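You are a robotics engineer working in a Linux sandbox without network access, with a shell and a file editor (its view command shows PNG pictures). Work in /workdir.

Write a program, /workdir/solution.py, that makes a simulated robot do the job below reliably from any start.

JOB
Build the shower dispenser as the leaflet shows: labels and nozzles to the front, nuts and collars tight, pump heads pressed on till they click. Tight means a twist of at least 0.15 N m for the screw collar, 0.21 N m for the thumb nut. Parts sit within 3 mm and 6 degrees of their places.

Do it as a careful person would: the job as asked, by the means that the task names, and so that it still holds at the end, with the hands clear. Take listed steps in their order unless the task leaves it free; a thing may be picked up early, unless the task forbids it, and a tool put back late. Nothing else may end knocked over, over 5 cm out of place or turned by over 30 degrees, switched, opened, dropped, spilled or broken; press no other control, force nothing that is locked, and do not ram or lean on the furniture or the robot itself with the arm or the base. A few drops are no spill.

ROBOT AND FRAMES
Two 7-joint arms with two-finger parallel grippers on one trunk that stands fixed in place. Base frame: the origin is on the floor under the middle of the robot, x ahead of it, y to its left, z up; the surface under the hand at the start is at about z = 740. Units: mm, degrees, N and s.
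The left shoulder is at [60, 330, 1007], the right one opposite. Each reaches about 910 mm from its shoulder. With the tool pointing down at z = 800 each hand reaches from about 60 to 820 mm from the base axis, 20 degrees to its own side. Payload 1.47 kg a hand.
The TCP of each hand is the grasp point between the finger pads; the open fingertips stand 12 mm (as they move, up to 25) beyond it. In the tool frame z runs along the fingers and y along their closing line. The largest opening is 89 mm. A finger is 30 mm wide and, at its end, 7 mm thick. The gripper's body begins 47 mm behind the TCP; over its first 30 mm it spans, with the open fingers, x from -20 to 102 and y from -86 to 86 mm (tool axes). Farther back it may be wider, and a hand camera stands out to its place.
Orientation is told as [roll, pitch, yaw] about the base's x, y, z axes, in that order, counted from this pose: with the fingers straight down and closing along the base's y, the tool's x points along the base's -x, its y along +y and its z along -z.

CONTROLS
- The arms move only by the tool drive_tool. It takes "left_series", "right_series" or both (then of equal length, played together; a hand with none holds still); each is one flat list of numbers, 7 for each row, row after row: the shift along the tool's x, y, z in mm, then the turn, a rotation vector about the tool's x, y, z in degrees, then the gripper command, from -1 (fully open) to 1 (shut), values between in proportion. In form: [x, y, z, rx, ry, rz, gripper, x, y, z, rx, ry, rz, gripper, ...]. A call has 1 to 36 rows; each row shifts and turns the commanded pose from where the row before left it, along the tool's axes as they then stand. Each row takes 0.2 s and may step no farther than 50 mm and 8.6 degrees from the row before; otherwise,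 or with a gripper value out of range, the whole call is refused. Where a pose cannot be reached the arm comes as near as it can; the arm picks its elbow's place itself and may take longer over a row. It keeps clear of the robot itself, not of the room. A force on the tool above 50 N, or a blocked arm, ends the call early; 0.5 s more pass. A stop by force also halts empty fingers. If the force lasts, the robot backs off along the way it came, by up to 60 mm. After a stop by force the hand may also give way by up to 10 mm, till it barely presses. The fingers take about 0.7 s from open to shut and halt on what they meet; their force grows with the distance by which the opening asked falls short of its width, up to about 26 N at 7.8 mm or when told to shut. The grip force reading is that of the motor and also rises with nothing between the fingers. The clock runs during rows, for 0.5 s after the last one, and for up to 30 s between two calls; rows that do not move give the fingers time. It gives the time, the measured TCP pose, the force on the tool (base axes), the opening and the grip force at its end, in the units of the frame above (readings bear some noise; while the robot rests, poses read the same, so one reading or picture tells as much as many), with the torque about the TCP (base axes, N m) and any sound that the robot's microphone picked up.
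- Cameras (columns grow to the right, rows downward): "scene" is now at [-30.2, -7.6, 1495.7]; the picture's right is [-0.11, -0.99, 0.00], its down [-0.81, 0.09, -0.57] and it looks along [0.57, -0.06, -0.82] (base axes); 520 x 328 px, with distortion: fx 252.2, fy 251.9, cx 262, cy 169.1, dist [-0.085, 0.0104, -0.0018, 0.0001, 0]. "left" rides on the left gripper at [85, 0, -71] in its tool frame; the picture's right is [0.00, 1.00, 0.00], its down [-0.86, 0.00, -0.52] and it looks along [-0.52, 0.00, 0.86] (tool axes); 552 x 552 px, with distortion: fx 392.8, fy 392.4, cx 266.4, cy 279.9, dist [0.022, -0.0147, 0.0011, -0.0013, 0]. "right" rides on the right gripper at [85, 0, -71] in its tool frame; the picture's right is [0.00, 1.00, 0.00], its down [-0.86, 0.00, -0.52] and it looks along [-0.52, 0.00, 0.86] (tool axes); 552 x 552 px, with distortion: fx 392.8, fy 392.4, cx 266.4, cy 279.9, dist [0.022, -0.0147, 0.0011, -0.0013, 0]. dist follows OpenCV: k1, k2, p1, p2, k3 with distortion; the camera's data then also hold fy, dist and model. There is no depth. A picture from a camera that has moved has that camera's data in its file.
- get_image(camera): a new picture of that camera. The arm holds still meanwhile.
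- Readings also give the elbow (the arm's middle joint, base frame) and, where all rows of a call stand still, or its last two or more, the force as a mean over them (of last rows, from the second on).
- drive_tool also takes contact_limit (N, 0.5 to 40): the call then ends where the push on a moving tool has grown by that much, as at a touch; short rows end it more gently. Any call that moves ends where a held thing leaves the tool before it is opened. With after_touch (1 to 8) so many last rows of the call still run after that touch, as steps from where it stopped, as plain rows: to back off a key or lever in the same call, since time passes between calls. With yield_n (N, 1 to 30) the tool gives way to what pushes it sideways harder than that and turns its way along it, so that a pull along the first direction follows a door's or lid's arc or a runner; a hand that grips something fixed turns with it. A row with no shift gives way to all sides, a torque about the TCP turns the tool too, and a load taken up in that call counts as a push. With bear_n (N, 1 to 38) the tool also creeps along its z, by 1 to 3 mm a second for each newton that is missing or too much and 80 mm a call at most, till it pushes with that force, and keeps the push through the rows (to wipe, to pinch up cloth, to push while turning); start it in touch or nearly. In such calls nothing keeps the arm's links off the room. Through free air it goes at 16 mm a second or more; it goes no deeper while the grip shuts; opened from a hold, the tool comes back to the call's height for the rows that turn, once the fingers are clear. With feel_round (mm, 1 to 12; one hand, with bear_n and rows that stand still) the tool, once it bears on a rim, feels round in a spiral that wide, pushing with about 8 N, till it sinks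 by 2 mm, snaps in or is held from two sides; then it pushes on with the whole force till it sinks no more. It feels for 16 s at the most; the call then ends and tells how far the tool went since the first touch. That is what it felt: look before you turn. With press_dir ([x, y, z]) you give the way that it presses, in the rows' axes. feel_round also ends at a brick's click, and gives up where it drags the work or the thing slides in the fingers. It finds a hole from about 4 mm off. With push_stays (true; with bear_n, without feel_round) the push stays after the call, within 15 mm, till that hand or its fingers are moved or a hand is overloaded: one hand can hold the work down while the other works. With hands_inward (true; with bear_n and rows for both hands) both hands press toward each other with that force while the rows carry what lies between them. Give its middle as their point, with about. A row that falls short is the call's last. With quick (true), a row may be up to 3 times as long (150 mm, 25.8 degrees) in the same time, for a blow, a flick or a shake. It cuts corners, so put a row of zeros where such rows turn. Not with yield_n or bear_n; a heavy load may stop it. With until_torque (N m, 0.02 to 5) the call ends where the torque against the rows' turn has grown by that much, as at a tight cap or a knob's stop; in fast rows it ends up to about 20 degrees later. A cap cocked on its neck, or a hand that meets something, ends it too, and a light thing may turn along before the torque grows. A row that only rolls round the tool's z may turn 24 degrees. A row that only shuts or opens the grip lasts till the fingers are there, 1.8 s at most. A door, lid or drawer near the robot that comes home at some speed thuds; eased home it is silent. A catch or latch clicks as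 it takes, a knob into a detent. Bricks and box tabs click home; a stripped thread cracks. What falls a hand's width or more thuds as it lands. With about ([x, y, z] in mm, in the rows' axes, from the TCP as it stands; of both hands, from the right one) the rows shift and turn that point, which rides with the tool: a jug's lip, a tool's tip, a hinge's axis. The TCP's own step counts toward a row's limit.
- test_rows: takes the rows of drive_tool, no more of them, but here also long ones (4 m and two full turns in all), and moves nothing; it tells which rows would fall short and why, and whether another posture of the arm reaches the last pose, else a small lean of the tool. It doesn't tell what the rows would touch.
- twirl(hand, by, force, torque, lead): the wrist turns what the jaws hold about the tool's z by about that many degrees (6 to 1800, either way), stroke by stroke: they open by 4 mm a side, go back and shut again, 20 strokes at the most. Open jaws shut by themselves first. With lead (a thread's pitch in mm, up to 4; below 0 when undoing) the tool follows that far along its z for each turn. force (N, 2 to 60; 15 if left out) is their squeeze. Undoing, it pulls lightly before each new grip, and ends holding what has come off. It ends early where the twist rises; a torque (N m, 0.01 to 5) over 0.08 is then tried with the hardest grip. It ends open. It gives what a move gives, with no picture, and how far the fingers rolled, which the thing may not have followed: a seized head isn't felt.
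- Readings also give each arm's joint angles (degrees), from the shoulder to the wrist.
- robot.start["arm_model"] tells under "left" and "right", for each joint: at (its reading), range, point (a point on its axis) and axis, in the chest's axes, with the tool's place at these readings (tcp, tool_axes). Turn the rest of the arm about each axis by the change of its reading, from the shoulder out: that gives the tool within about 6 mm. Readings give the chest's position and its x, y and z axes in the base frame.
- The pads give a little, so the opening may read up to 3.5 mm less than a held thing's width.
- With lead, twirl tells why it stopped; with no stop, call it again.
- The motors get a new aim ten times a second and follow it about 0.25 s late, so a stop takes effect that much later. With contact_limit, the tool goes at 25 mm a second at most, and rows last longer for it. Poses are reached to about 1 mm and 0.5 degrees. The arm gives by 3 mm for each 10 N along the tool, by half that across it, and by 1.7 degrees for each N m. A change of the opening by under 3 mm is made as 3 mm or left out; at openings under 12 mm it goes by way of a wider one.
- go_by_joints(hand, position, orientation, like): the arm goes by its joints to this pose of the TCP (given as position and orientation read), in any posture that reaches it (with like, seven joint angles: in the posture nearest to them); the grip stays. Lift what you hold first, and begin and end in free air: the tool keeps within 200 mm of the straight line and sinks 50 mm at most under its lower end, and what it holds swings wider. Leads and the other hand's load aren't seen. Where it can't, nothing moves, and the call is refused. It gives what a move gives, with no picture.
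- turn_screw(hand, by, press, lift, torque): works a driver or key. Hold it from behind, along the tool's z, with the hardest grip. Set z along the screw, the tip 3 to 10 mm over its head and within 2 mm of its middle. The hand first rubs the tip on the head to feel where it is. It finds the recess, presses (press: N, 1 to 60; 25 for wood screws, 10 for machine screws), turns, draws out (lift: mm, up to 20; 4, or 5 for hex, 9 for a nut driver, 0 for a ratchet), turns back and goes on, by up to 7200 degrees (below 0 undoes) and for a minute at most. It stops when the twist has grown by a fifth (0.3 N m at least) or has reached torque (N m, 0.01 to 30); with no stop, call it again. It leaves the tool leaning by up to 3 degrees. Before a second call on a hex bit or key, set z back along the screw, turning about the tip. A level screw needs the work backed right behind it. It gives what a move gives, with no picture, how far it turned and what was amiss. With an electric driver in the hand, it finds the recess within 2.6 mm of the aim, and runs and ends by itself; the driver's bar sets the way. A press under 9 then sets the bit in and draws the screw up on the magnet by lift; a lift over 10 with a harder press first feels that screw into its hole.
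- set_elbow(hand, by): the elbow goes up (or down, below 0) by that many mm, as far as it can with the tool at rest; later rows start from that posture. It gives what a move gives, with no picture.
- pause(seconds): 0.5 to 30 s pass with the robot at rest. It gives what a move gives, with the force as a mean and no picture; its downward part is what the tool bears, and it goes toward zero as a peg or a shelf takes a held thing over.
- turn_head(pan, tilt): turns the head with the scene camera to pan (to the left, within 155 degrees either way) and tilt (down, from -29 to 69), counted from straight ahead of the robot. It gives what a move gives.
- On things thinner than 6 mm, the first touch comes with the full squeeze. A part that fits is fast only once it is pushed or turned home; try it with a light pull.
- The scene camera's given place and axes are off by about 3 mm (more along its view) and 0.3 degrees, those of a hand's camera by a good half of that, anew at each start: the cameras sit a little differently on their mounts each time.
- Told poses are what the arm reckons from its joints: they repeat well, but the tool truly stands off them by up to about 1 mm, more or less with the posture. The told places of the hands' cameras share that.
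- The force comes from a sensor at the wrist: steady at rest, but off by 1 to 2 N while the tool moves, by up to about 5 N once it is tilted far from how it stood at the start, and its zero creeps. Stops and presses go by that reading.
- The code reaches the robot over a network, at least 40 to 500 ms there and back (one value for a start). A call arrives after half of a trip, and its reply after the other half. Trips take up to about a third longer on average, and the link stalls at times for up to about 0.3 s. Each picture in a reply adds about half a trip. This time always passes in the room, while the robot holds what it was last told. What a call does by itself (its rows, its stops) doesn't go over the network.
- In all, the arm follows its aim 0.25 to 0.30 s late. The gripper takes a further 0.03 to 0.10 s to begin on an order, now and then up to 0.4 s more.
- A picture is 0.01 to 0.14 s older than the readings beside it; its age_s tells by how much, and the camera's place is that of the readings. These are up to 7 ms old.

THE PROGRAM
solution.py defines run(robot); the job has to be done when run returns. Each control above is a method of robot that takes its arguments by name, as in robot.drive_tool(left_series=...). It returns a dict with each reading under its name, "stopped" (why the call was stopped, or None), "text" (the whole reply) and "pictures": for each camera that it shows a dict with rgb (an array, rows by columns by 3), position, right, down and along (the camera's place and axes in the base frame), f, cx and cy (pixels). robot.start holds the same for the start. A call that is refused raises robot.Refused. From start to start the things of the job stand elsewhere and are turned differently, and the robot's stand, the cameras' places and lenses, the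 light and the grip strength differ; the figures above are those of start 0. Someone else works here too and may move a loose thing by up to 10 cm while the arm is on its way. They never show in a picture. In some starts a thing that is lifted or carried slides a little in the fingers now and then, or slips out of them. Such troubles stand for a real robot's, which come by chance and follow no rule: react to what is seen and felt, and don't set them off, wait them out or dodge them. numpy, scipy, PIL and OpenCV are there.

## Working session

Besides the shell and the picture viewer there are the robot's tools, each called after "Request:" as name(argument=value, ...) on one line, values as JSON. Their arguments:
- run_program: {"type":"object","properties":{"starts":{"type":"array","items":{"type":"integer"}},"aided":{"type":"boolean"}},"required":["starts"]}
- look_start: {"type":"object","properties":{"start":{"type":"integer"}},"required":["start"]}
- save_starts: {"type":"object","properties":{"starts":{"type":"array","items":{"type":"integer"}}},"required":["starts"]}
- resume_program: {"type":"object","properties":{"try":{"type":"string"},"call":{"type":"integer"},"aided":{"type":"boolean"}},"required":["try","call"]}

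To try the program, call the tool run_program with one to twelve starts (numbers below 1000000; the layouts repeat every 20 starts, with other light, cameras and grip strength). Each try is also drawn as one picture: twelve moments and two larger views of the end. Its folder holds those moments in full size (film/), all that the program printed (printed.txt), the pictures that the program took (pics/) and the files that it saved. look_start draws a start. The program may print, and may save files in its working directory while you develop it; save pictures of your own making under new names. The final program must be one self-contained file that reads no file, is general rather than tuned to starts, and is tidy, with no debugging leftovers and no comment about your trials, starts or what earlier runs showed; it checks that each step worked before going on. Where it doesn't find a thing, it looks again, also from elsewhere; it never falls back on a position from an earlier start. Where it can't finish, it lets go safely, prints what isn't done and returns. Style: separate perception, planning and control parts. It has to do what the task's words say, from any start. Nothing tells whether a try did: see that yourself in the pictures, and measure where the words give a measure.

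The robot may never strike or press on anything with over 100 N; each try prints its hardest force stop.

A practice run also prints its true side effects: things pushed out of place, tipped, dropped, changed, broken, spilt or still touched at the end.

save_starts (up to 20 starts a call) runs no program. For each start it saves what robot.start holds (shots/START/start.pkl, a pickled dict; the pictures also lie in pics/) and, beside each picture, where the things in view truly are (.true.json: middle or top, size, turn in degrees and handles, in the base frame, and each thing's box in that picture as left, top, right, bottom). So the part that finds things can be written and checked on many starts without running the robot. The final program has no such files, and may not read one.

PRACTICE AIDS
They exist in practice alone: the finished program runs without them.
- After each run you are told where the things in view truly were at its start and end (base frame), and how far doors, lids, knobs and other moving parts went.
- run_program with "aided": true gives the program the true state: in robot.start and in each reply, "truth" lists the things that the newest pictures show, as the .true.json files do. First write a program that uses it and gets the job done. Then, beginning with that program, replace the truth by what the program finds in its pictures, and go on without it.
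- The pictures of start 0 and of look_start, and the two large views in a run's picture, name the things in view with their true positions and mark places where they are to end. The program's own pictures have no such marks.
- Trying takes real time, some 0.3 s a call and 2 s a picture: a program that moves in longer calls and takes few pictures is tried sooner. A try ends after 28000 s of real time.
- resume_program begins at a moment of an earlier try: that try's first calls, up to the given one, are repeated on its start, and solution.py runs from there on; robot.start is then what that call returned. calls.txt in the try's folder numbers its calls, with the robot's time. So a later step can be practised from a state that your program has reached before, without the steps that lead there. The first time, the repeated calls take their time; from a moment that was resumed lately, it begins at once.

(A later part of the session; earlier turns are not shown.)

```bash
cd /workdir && wc -l src/*.py && cat src/a_geometry.py src/b_models.py
```

```text
  211 src/a_geometry.py
  290 src/b_models.py
  543 src/c_perception.py
  278 src/d_planning.py
  160 src/e_control.py
  437 src/f_job.py
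 1919 total
"""Builds the shower dispenser of the leaflet with two arms and their hand cameras.

The parts of this file: geometry, the models of the things and of the hand, perception, planning,
control, and the job itself. Lengths are in mm, angles in degrees, poses are 4x4 frames.
"""
import collections
import copy
import functools
import itertools
from dataclasses import dataclass, field, replace

import cv2
import numpy as np
from numpy.linalg import inv, norm
from scipy.spatial import ConvexHull, cKDTree
from scipy.spatial.transform import Rotation

TABLE = 740.0
SIDE = {"left": 1, "right": -1}


class Trouble(Exception):
    """A step did not go as it should."""


# ======================================================================================
# Geometry
# ======================================================================================

def frame(position=(0, 0, 0), turn=(0, 0, 0)):
    """The pose at a position, turned by a rotation vector."""
    pose = np.eye(4)
    pose[:3, :3] = Rotation.from_rotvec(turn, degrees=True).as_matrix()
    pose[:3, 3] = position
    return pose


def tool_frame(position, roll=0.0, pitch=0.0, yaw=0.0):
    """The tool's pose, counted as the robot counts it."""
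    pose = frame(position)
    turned = Rotation.from_euler("xyz", (roll, pitch, yaw), degrees=True).as_matrix()
    pose[:3, :3] = turned @ np.diag([-1.0, 1.0, -1.0])
    return pose


def apply(pose, points):
    return np.asarray(points, float) @ pose[:3, :3].T + pose[:3, 3]


def raised(pose, by):
    return frame((0, 0, by)) @ pose


def turn_of(pose):
    return Rotation.from_matrix(pose[:3, :3]).as_rotvec(degrees=True)


def heading(vector):
    return float(np.degrees(np.arctan2(vector[1], vector[0])))


def wrapped(angle, period=360.0):
    return (angle + period / 2) % period - period / 2


def unit(vectors):
    return vectors / (norm(vectors, axis=-1, keepdims=True) + 1e-12)


def grid(*spans):
    return np.array(list(itertools.product(*spans)), float)


def gap_between(a, b):
    """The distance and the angle between two poses."""
    return norm(a[:3, 3] - b[:3, 3]), norm(turn_of(inv(a) @ b))


def line(start, end, outward, polarity=0, step=2.0):
    """Rows of (point, tangent, outward, polarity) along an edge. Polarity 1: brighter outward."""
    start, end = np.array(start, float), np.array(end, float)
    count = max(2, int(norm(end - start) / step))
    along = (np.arange(count)[:, None] + 0.5) / count
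    rest = np.tile([*unit(end - start), *outward, polarity], (count, 1))
    return np.c_[start + along * (end - start), rest]


def ring(radius, centre, polarity=0, count=20):
    """Edge rows round a level circle."""
    angle = np.arange(count) * 2 * np.pi / count
    out = np.c_[np.cos(angle), np.sin(angle), np.zeros(count)]
    return np.c_[out * radius + centre, np.cross((0, 0, 1), out), out, np.full(count, polarity)]


class Hull:
    """A convex body, given by its corners."""

    def __init__(self, corners):
        self.corners = np.array(corners, float)
        self.planes = np.unique(ConvexHull(self.corners).equations.round(4), axis=0)
        self.low, self.high = self.corners.min(0), self.corners.max(0)

    def distance(self, points):
        """How far the points are outside the body (never too much); below zero inside."""
        return (points @ self.planes[:, :3].T + self.planes[:, 3]).max(1)

    def hides(self, eye, points, margin):
        """Which of the points the body, grown by the margin, hides from the eye."""
        start = self.planes[:, :3] @ eye + self.planes[:, 3] - margin
        slope = (points - eye) @ self.planes[:, :3].T
        crossing = -start / np.where(np.abs(slope) < 1e-9, 1e-9, slope)
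        enters = np.where(slope <= -1e-9, crossing, 0).max(1)
        leaves = np.where(slope > -1e-9, crossing, 1).min(1)
        return np.maximum(enters, 0) < np.minimum(leaves, 1)


class Solid(Hull):
    """A rounded rectangle (or a circle) drawn upward through levels of (inset, z)."""

    def __init__(self, half, radius, levels, tone, at=None, creases=(), step=2.5):
        self.radius, self.tone, self.creases, self.step = radius, tone, creases, step
        self.levels = np.array(levels, float)
        self.at = np.eye(4) if at is None else at
        self.inner = np.array([half[0] - radius, half[1] - radius, 0.0])
        self.core, self.out = self.outline(step)
        core, out = self.outline(max(radius / 3, 3.0), corners_only=True)
        rims = [core + (radius - inset) * out + (0, 0, z) for inset, z in self.levels]
        super().__init__(apply(self.at, np.vstack(rims)))
        self.skin, self.normals = self.surface()

    def outline(self, step, corners_only=False):
        """Points of the inner rectangle and the directions out to the outline, in order."""
        core, out = [], []
        count = int(np.clip(np.pi / 2 * self.radius / step, 3, 10))
        signs = np.array([(1, 1, 0), (-1, 1, 0), (-1, -1, 0), (1, -1, 0), (1, 1, 0)])
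        for k in range(4):
            corner, onward = signs[k] * self.inner, (signs[k + 1] - signs[k]) * self.inner
            angles = (k + np.arange(count + 1) / count) * np.pi / 2
            directions = np.c_[np.cos(angles), np.sin(angles), 0 * angles]
            core += [corner] * count
            out += list(directions[:-1])
            if norm(onward) > 0:
                pieces = 1 if corners_only else int(np.ceil(norm(onward) / step))
                core += [corner + onward * i / pieces for i in range(pieces)]
                out += [directions[-1]] * pieces
        return np.array(core), np.array(out)

    def face_normals(self, out):
        """The normals of the bottom, of each band and of the top, for each outline point."""
        bands = [unit(out * dz + (0, 0, inset)) for inset, dz in np.diff(self.levels, axis=0)]
        return [np.tile((0, 0, -1.0), (len(out), 1)), *bands, np.tile((0, 0, 1.0), (len(out), 1))]

    def surface(self):
        """Points all over the surface, with their normals."""
        step = max(self.step, 3.5)
        core, out = self.outline(step)
        faces, points, normals = self.face_normals(out), [], []
        for low, high, normal in zip(self.levels, self.levels[1:], faces[1:]):
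            for inset, z in np.linspace(low, high, int(np.ceil((high[1] - low[1]) / step)) + 1):
                points.append(core + (self.radius - inset) * out + (0, 0, z))
                normals.append(normal)
        for (inset, z), normal in ((self.levels[0], faces[0]), (self.levels[-1], faces[-1])):
            spans = [np.linspace(-h, h, int(2 * h / step) + 3) for h in self.inner[:2] + self.radius - inset]
            face = grid(*spans, [z])
            beyond = norm(np.maximum(np.abs(face) - self.inner, 0)[:, :2], axis=1)
            points.append(face[beyond <= max(self.radius - inset - 0.5, 0)])
            normals.append(np.tile(normal[0], (len(points[-1]), 1)))
        return apply(self.at, np.vstack(points)), np.vstack(normals) @ self.at[:3, :3].T

    def edges(self, eye):
        """Edge rows of the silhouette, and of the sharp rims, as the eye sees them."""
        eye = apply(inv(self.at), eye)
        faces, rows = self.face_normals(self.out), [np.zeros((0, 10))]
        tangent = np.cross((0, 0, 1), self.out)
        rims = [self.core + (self.radius - inset) * self.out + (0, 0, z) for inset, z in self.levels]
        for k, rim in enumerate(rims):
            below, above = [((eye - rim) * faces[j]).sum(1) > 0 for j in (k, k + 1)]
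            shown = (below | above) if k in self.creases else (below != above)
            rows.append(np.c_[rim, tangent, faces[k] + faces[k + 1], np.zeros(len(rim))][shown])
            if k + 1 == len(rims) or self.levels[k + 1, 1] - self.levels[k, 1] < 3:
                continue
            facing = ((eye - rim) * faces[k + 1]).sum(1)
            for i in np.flatnonzero((facing > 0) != (np.roll(facing, 1) > 0)):
                share = facing[i] / (facing[i] - facing[i - 1])
                out = unit(self.out[i] + share * (self.out[i - 1] - self.out[i]))
                core = self.core[i] + share * (self.core[i - 1] - self.core[i])
                ends = [core + (self.radius - inset) * out + (0, 0, z) for inset, z in self.levels[k:k + 2]]
                rows.append(line(*ends, out, step=self.step))
        return moved_edges(self.at, np.vstack(rows))


def moved_edges(pose, rows):
    turn = pose[:3, :3].T
    return np.c_[apply(pose, rows[:, :3]), rows[:, 3:6] @ turn, rows[:, 6:9] @ turn, rows[:, 9]]


def cylinder(radius, low, high, tone, bevel=(0, 0), **options):
    levels = [(bevel[0], low), (0, low + bevel[0]), (0, high - bevel[1]), (bevel[1], high)]
    levels = [level for i, level in enumerate(levels) if i == 0 or level != levels[i - 1]]
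    options.setdefault("step", 1.5)
    return Solid((radius, radius), radius, levels, tone, **options)


def block(x, y, z, tone, radius=1.0, **options):
    """A box with rounded upright edges, given by its spans."""
    at = options.pop("at", np.eye(4)) @ frame((np.mean(x), np.mean(y), 0))
    return Solid((np.ptp(x) / 2, np.ptp(y) / 2), radius, [(0, z[0]), (0, z[1])], tone, at, **options)


def box(x, y, z):
    return Hull(grid(x, y, z))


# ======================================================================================
# Models of the hand and of the things
# ======================================================================================

CAMERA_MOUNT = np.array([[0, -0.856357, -0.516384, 85], [1, 0, 0, 0], [0, -0.516384, 0.856357, -71], [0, 0, 0, 1]])
WIDEST = 88.9


def tip_reach(opening):
    """How far the fingertips stand beyond the TCP: they swing on links."""
    return np.sqrt(55 ** 2 - (35.465 - (WIDEST - opening) / 2) ** 2) - 30.14


@functools.lru_cache(maxsize=None)
def finger_hulls(opening):
    """The pads and links of both fingers, in the tool's frame."""
    tip, y = tip_reach(opening), opening / 2
    knuckle_y = np.interp(opening, (0, 26, 44, 89), (53, 66, 73, 88))
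    knuckle_z = -np.interp(opening, (0, 26, 44, 89), (37, 43, 48, 67))
    link = [(y + 1, tip - 38), (y + 15, tip - 32), (y + 20, tip - 40), (knuckle_y, knuckle_z),
            (knuckle_y - 8, knuckle_z - 14), (8, -50), (40, -80)]
    hulls = []
    for side in (1, -1):
        hulls += [box((-15, 15), (side * y, side * (y + 7)), (tip - 11, tip)),
                  box((-15, 15), (side * y, side * (y + 15)), (tip - 40, tip - 10.5)),
                  Hull([(x, side * ly, lz) for x in (-11, 11) for ly, lz in link])]
    return hulls


BODY_HULLS = [Hull([(x, y, z) for y in (-54, 54) for x, z in
                    ((-22, -46), (32, -46), (-38, -90), (38, -90), (-42, -160), (42, -160))]),
              box((-58, -30), (-18, 18), (-120, -80)),
              box((70, 113), (-18, 18), (-100, -62)),
              box((30, 113), (-14, 14), (-165, -95)),
              box((-50, 50), (-50, 50), (-300, -160))]


def finger_edges():
    """The outline of the fully open fingers, as the hand's camera sees it."""
    y, tip = WIDEST / 2, 10.9
    rows = np.vstack([line((-14.6, y, -15), (-14.6, y, 7), (-1, 0, 0), 1, 1),
                      line((-10, y, tip), (10, y, tip), (0, 0, 1), 1, 1),
                      line((15, y + 3, tip), (15, y + 6, tip), (0, 0, 1), 1, 0.5),
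                      line((15.42, y + 7.34, 0), (15.42, y + 7.34, 8), (0, 1, 0), 1, 1),
                      line((15.42, y + 8.19, -17), (15.42, y + 8.19, -7), (0, 1, 0), 1, 1)])
    return np.vstack([rows, rows * [1, -1, 1, 1, -1, 1, 1, -1, 1, 1]])


# A thing's frame has its origin under its middle, z up and -x to its front, as it stands in the
# dispenser. The base's frame has its origin on the table under the middle pocket.

@dataclass(eq=False)
class Grasp:
    hold: np.ndarray    # the tool's pose in the thing's frame
    width: float
    cost: float         # how much worse it is than the best way to hold the thing
    firm: bool = True   # whether it will do for fitting the thing, and not just for moving it


@dataclass(eq=False)
class Rest:
    """A way for a thing to rest on something level."""
    heights: tuple          # where level cuts show it best
    turns: float            # the range of headings that look different from afar
    turn: tuple = (0, 0)    # how it is tipped: about its x, then about the level y
    slack: float = 0.0      # let go leaning by this much, it still ends so; zero if it is never put so
    above: float = 0.0      # how far above the surface it lies
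    pose: np.ndarray = None


@dataclass
class Label:
    """Print on a thing's front."""
    printed: np.ndarray     # points on it
    bare: np.ndarray        # points beside it
    axis: tuple             # quarter turns about this axis leave the thing's shape about the same
    contrast: float         # at least this much of the thing's tone is missing on the print


@dataclass(eq=False)
class Kind:
    name: str
    solids: list
    rests: list                                  # the handiest first
    marks: list = field(default_factory=list)    # (edge rows, normal) of the holes in its faces
    grasps: list = field(default_factory=list)
    period: float = 360.0                        # it fits just as well after this turn
    label: Label = None

    def __post_init__(self):
        self.skin = np.vstack([solid.skin for solid in self.solids])
        self.corners = np.vstack([solid.corners for solid in self.solids])
        self.flesh = np.vstack([solid.skin - solid.normals * min(3, (solid.high - solid.low).min() / 2)
                                for solid in self.solids])[::2]
        self.tone = self.solids[0].tone
        self.centre = (self.skin.min(0) + self.skin.max(0)) / 2
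        self.radius = norm(self.skin - self.centre, axis=1).max()
        self.grasps = sorted(filter(self.allows, self.grasps), key=lambda grasp: grasp.cost)
        self.alike = [frame(turn=(0, 0, yaw)) for yaw in np.arange(0, 360, self.period)]
        for rest in self.rests:
            tipped = frame(turn=(0, rest.turn[1], 0)) @ frame(turn=(rest.turn[0], 0, 0)) @ frame(-self.centre)
            rest.pose = raised(tipped, rest.above - apply(tipped, self.corners)[:, 2].min())

    def allows(self, grasp):
        """Whether the hand touches the thing with both of its pads, and with nothing else."""
        points = apply(inv(grasp.hold), self.skin)
        between = points[(np.abs(points[:, 0]) < 14.5) & (points[:, 2] < tip_reach(grasp.width) - 0.5), 1]
        if not len(between) or min(between.max(), -between.min()) < grasp.width / 2 - 1:
            return False
        return all(hull.distance(points).min() > 0 for hull in finger_hulls(round(grasp.width + 1.5)) + BODY_HULLS)


@dataclass(eq=False)
class Thing:
    kind: Kind
    pose: np.ndarray
    front_known: bool = False

    @property
    def centre(self):
        return apply(self.pose, self.kind.centre)

    @property
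    def lean(self):
        return np.degrees(np.arccos(np.clip(self.pose[2, 2], -1, 1)))


UP, DOWN = (0, 0, 1), (0, 0, -1)
ROUND = 15.0
COLOURS = {"orange": 68.0, "green": 0.0, "blue": -68.0}    # each product's y on the base
POSTS = (122.0, -122.0)
BASE_TOP = 22.0


def both_ways(*values):
    return sorted({sign * value for value in values for sign in (1, -1)})


TILTS = both_ways(0, 15, 30, 45, 55)
FALLEN_TILTS = both_ways(70, 90, 110, 125, 135, 147, 180)


def grasps(width, contact, depths, yaws=(0,), tilts=TILTS, shifts=(0, -5, 5, -9, 9), cost=0.0, firm=True):
    """Grasps with the pads on a point: tilted about it, shifted along their width, reaching a depth past it."""
    found = []
    for depth, yaw, tilt, shift in itertools.product(depths, yaws, tilts, shifts):
        hold = tool_frame(contact, 0, tilt, yaw) @ frame((shift, 0, depth - tip_reach(width)))
        total = cost + min(abs(tilt), 55) / 8 + abs(shift) / 3 + (max(depths) - depth) / 1.5
        found.append(Grasp(hold, width, total, firm))
    return found


def base_kind():
    solids = [block((-66.3, 42), (-144, 144), (0, 22), "dark", 5, step=5),
              block((37.5, 41), (-133.5, 133.5), (22, 68), "other", step=5)]
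    edges = []
    for y in POSTS:
        solids += [cylinder(7, 22, 106.5, "other", at=frame((0, y, 0)), step=3),
                   cylinder(3, 106.5, 126, "other", at=frame((0, y, 0)))]
        edges.append(ring(3.9, (-49.5, np.sign(y) * 129, 22.8), -1, 12))
    for y in COLOURS.values():
        edges += [line((-50.5, y - 20, 22), (-50.5, y + 20, 22), (-1, 0, 0), 1, 3),
                  line((-45.5, y - 20, 21.3), (-45.5, y + 20, 21.3), (1, 0, 0), 1, 3)]
        for side in (-1, 1):
            edges += [line((-49.5, y + side * 21.75, 22), (-46.5, y + side * 21.75, 22), (0, side, 0), 1, 1),
                      line((-18, y + side * 23.8, 21.5), (18, y + side * 23.8, 21.5), (0, side, 0), 1, 4)]
    return Kind("base", solids, [Rest((12,), 50)], [(np.vstack(edges), UP)])


def leaflet_kind():
    board = block((0, 3), (-210, 210), (0, 302), "paper", at=frame(turn=(0, 30, 0)), step=8)
    foot = block((-3, 188), (-210, 210), (0, 2), "other", step=14)
    return Kind("leaflet", [board, foot], [Rest((1,), 70)])


def bottle_kind(colour):
    body = Solid((23, 23), 4, [(1, 0), (0, 1), (0, 96.5), (3.5, 100)], colour, step=3)
    neck = cylinder(12, 100, 122, colour, (0, 0.7), step=2)
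    rests = [Rest((5, 94), 90, slack=8), Rest((23, 40), 360, (0, 90))]
    label = Label(grid([-23], np.linspace(-13, 13, 7), np.linspace(53, 83, 7)),
                  grid([-23], np.linspace(-16, 16, 7), (30, 36, 42, 92, 94)), UP, 0.5)
    holds = grasps(46, (0, 0, 86), (10,), (0, 90, 180, 270), shifts=(0, -7, 7))
    return Kind(colour + " bottle", [body, neck], rests, [(ring(6.6, (0, 0, 122), 1), UP)], holds, label=label)


def bar_kind():
    holes = [ring(13.5, (0, y, 5), 0, 28) for y in COLOURS.values()] + [ring(3.8, (0, y, 5), 0, 12) for y in POSTS]
    holds = (grasps(40, (0, 0, 2.5), (6.5, 1.6), (90,), (0,), (0,))
             + grasps(40, (0, 0, 2.5), (1.6,), (90,), both_ways(10), both_ways(9), 6))
    return Kind("locking bar", [block((-20, 20), (-137, 137), (0, 5), "pale", 5, step=4)],
                [Rest((14,), 180, above=11.8), Rest((3,), 180, slack=1)], [(np.vstack(holes), UP)], holds, 180)


def nut_kind():
    solids = [cylinder(13.8, 4, 14, "brass", (0.3, 0.3)), cylinder(7, 0, 4, "brass", creases=(0,))]
    rests = [Rest((10,), 0, slack=25), Rest((14,), 180, (0, 90), 8), Rest((6,), 0, (0, 180))]
    marks = [(ring(3.3, (0, 0, 14), 1, 12), UP), (ring(3.3, (0, 0, 0), 1, 12), DOWN)]
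    holds = grasps(27.4, (0, 0, 9), (4.5, 3)) + grasps(27.4, (0, 0, 9), (6, 4, 2), tilts=FALLEN_TILTS, firm=False)
    return Kind("thumb nut", solids, rests, marks, holds, ROUND)


def insert_kind():
    solids = [cylinder(11.5, 93.5, 95, "pale"), cylinder(7, 95, 108.5, "pale", (0, 1.2)),
              cylinder(4, 108.5, 128, "pale", (0, 0.7), creases=(2,)), cylinder(6, 62, 93.5, "pale"),
              cylinder(2.5, 0, 62, "pale")]
    holds = grasps(8, (0, 0, 120), (8.5, 6, 4)) + grasps(12, (0, 0, 75), (5,), tilts=both_ways(70, 90, 110), firm=False)
    return Kind("pump insert", solids, [Rest((6, 12), 360, (0, 84.5), 6)], [], holds, ROUND)


def collar_kind():
    rests = [Rest((12,), 0, slack=25), Rest((16,), 180, (0, 90), 12), Rest((12,), 0, (0, 180))]
    marks = [(ring(7.6, (0, 0, 16)), UP), (ring(12.7, (0, 0, 0)), DOWN)]
    holds = grasps(32.5, (0, 0, 9), (5,)) + grasps(32.5, (0, 0, 8), (6, 4), tilts=FALLEN_TILTS, firm=False)
    return Kind("screw collar", [cylinder(16.3, 0, 16, "dark", (0.3, 0.7))], rests, marks, holds, ROUND)


def head_kind():
    nozzle = frame((0, 0, 13.4), (0, -90, 0))
    spout = nozzle @ frame((0, 0, 26), (0, -28, 0))
    solids = [cylinder(11, 0, 18.5, "pale", (0, 2), creases=(1, 2)),
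              cylinder(3.3, 11, 27, "pale", at=nozzle), cylinder(3.1, 0, 7, "pale", at=spout)]
    rests = [Rest((13, 18), 360, slack=33), *(Rest((4, 11), 360, (side, -14), 12) for side in (90, -90)),
             Rest((5, 12), 360, (180, 0))]
    holds = (grasps(22, (0, 0, 9.5), (6, 4), (0, 180))
             + grasps(22, (0, 0, 9.5), (6, 4), (-15, 15, 165, 195), TILTS[1:-1], cost=1.5)
             + grasps(22, (0, 0, 9), (6,), (0, 180), (180,), (0,), firm=False)
             + grasps(6.6, (-27, 0, 12), (4,), (0, 180), TILTS[1:-1], (0, -4, 4), 9, False)
             + grasps(44.6, (-11.3, 0, 10.5), (3,), (90, 270), both_ways(0, 20, 30, 40), both_ways(0, 5, 9), 10, False))
    for side in (1, -1):
        holds += grasps(43.7, (-11.8, side * 5.3, 10.3), (2.2,), (90 - side * 14, 270 - side * 14),
                        both_ways(90, 125, 135, 147), both_ways(0, 6, 10), 4, False)
    return Kind("pump head", solids, rests, [(ring(4.2, (0, 0, 0), 1, 12), DOWN)], holds)


def tag_kind(colour):
    plate = Solid((1.8, 21), 1, [(0.5, 0), (0, 0.5), (0, 39.7), (0.15, 39.9)], colour, creases=(2, 3), step=2)
    across = np.linspace(-15, 15, 21)
    label = Label(grid([-2], across, (25, 27, 29)), grid([-2], across, (11, 13, 15)), (1, 0, 0), 0.15)
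    holds = (grasps(42, (0, 0, 34), (7, 4), (0,), (-40, -32, -25, 35, 45, 55), (0, -5, 5))
             + grasps(42, (-0.9, 0, 38), (0,), (0,), (75, 67, 58), (-15,), 2)
             + grasps(42, (-0.9, 0, 20), (0,), (0,), (90,), (0,), firm=False))
    return Kind(colour + " tag", [plate], [Rest((2,), 90, (0, 90), 1)], [], holds, 180, label)


BASE, LEAFLET, BAR = base_kind(), leaflet_kind(), bar_kind()
NUT, INSERT, COLLAR, HEAD = nut_kind(), insert_kind(), collar_kind(), head_kind()
BOTTLES = {colour: bottle_kind(colour) for colour in COLOURS}
TAGS = {colour: tag_kind(colour) for colour in COLOURS}
STAND = Kind("stand of the inserts", [block((-27, 27), (-79, 79), (0, 104), "wood", 2, step=5)],
             [Rest((5, 98), 180)])
RACK = Kind("rack of the tags", [block((-18, 18), (-87, 87), (0, 19), "wood", 2, step=4)], [Rest((10,), 180)])
BAR_REST = Kind("rest of the bar", [block((-25, 25), (y - 5, y + 5), (0, 11.5), "wood", step=3) for y in (-96.5, 96.5)]
                + [block((-6, 6), (-91, 91), (0, 3), "wood", step=3)], [])
HOLDERS = {INSERT: (STAND, 11.5), **{tag: (RACK, 5.0) for tag in TAGS.values()}}    # with the height in them
HOLDER_PLACES = (-55.0, 0.0, 55.0)
STOCK = {**dict.fromkeys([BASE, LEAFLET, STAND, RACK, *BOTTLES.values()], 1), INSERT: 3,
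         **dict.fromkeys([*TAGS.values(), BAR], 1), NUT: 2, COLLAR: 3, HEAD: 3}             # the large things first


@dataclass(eq=False)
class Step:
    """One part's place in the dispenser."""
    name: str
    kind: Kind
    seat: tuple             # in the base's frame
    entry: float            # this far above its seat, the part first meets what it goes on
    loose: float = 0.0      # this far above its seat, it is let go, screwed or pressed
    on: "Step" = None       # the part that it is centred on, if not the base
    lead: float = 0.0       # the pitch of its thread
    torque: float = 0.0
    clicks: bool = False
    slack: float = 4.0      # it has gone in if it is less than this above where it is let go
    part: Thing = None      # the part, once it is in place


def leaflet_steps():
    """The steps of the leaflet, in their order."""
    bottles = [Step(f"{c} bottle", BOTTLES[c], (0, y, 6), 16) for c, y in COLOURS.items()]
    bar = Step("locking bar", BAR, (0, 0, 106.5), 21.5, 6)
    nuts = [Step(f"{side} thumb nut", NUT, (0, y, 111.5), 14.5, 6.3, lead=1.0, torque=0.3)
            for side, y in zip(SIDE, POSTS)]
    inserts = [Step(f"insert of the {b.name}", INSERT, (0, b.seat[1], 34.5), 93.5, on=b) for b in bottles]
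    collars = [Step(f"collar of the {b.name}", COLLAR, (0, b.seat[1], 117), 45.5, 5.8, b, 3.0, 0.22, slack=2.2)
               for b in bottles]
    heads = [Step(f"head of the {b.name}", HEAD, (0, b.seat[1], 154), 8.5, on=insert, clicks=True)
             for b, insert in zip(bottles, inserts)]
    tags = [Step(f"{c} tag", TAGS[c], (-48, y, 6), 16, 5) for c, y in COLOURS.items()]
    return [*bottles, bar, *nuts, *inserts, *collars, *heads, *tags]
```

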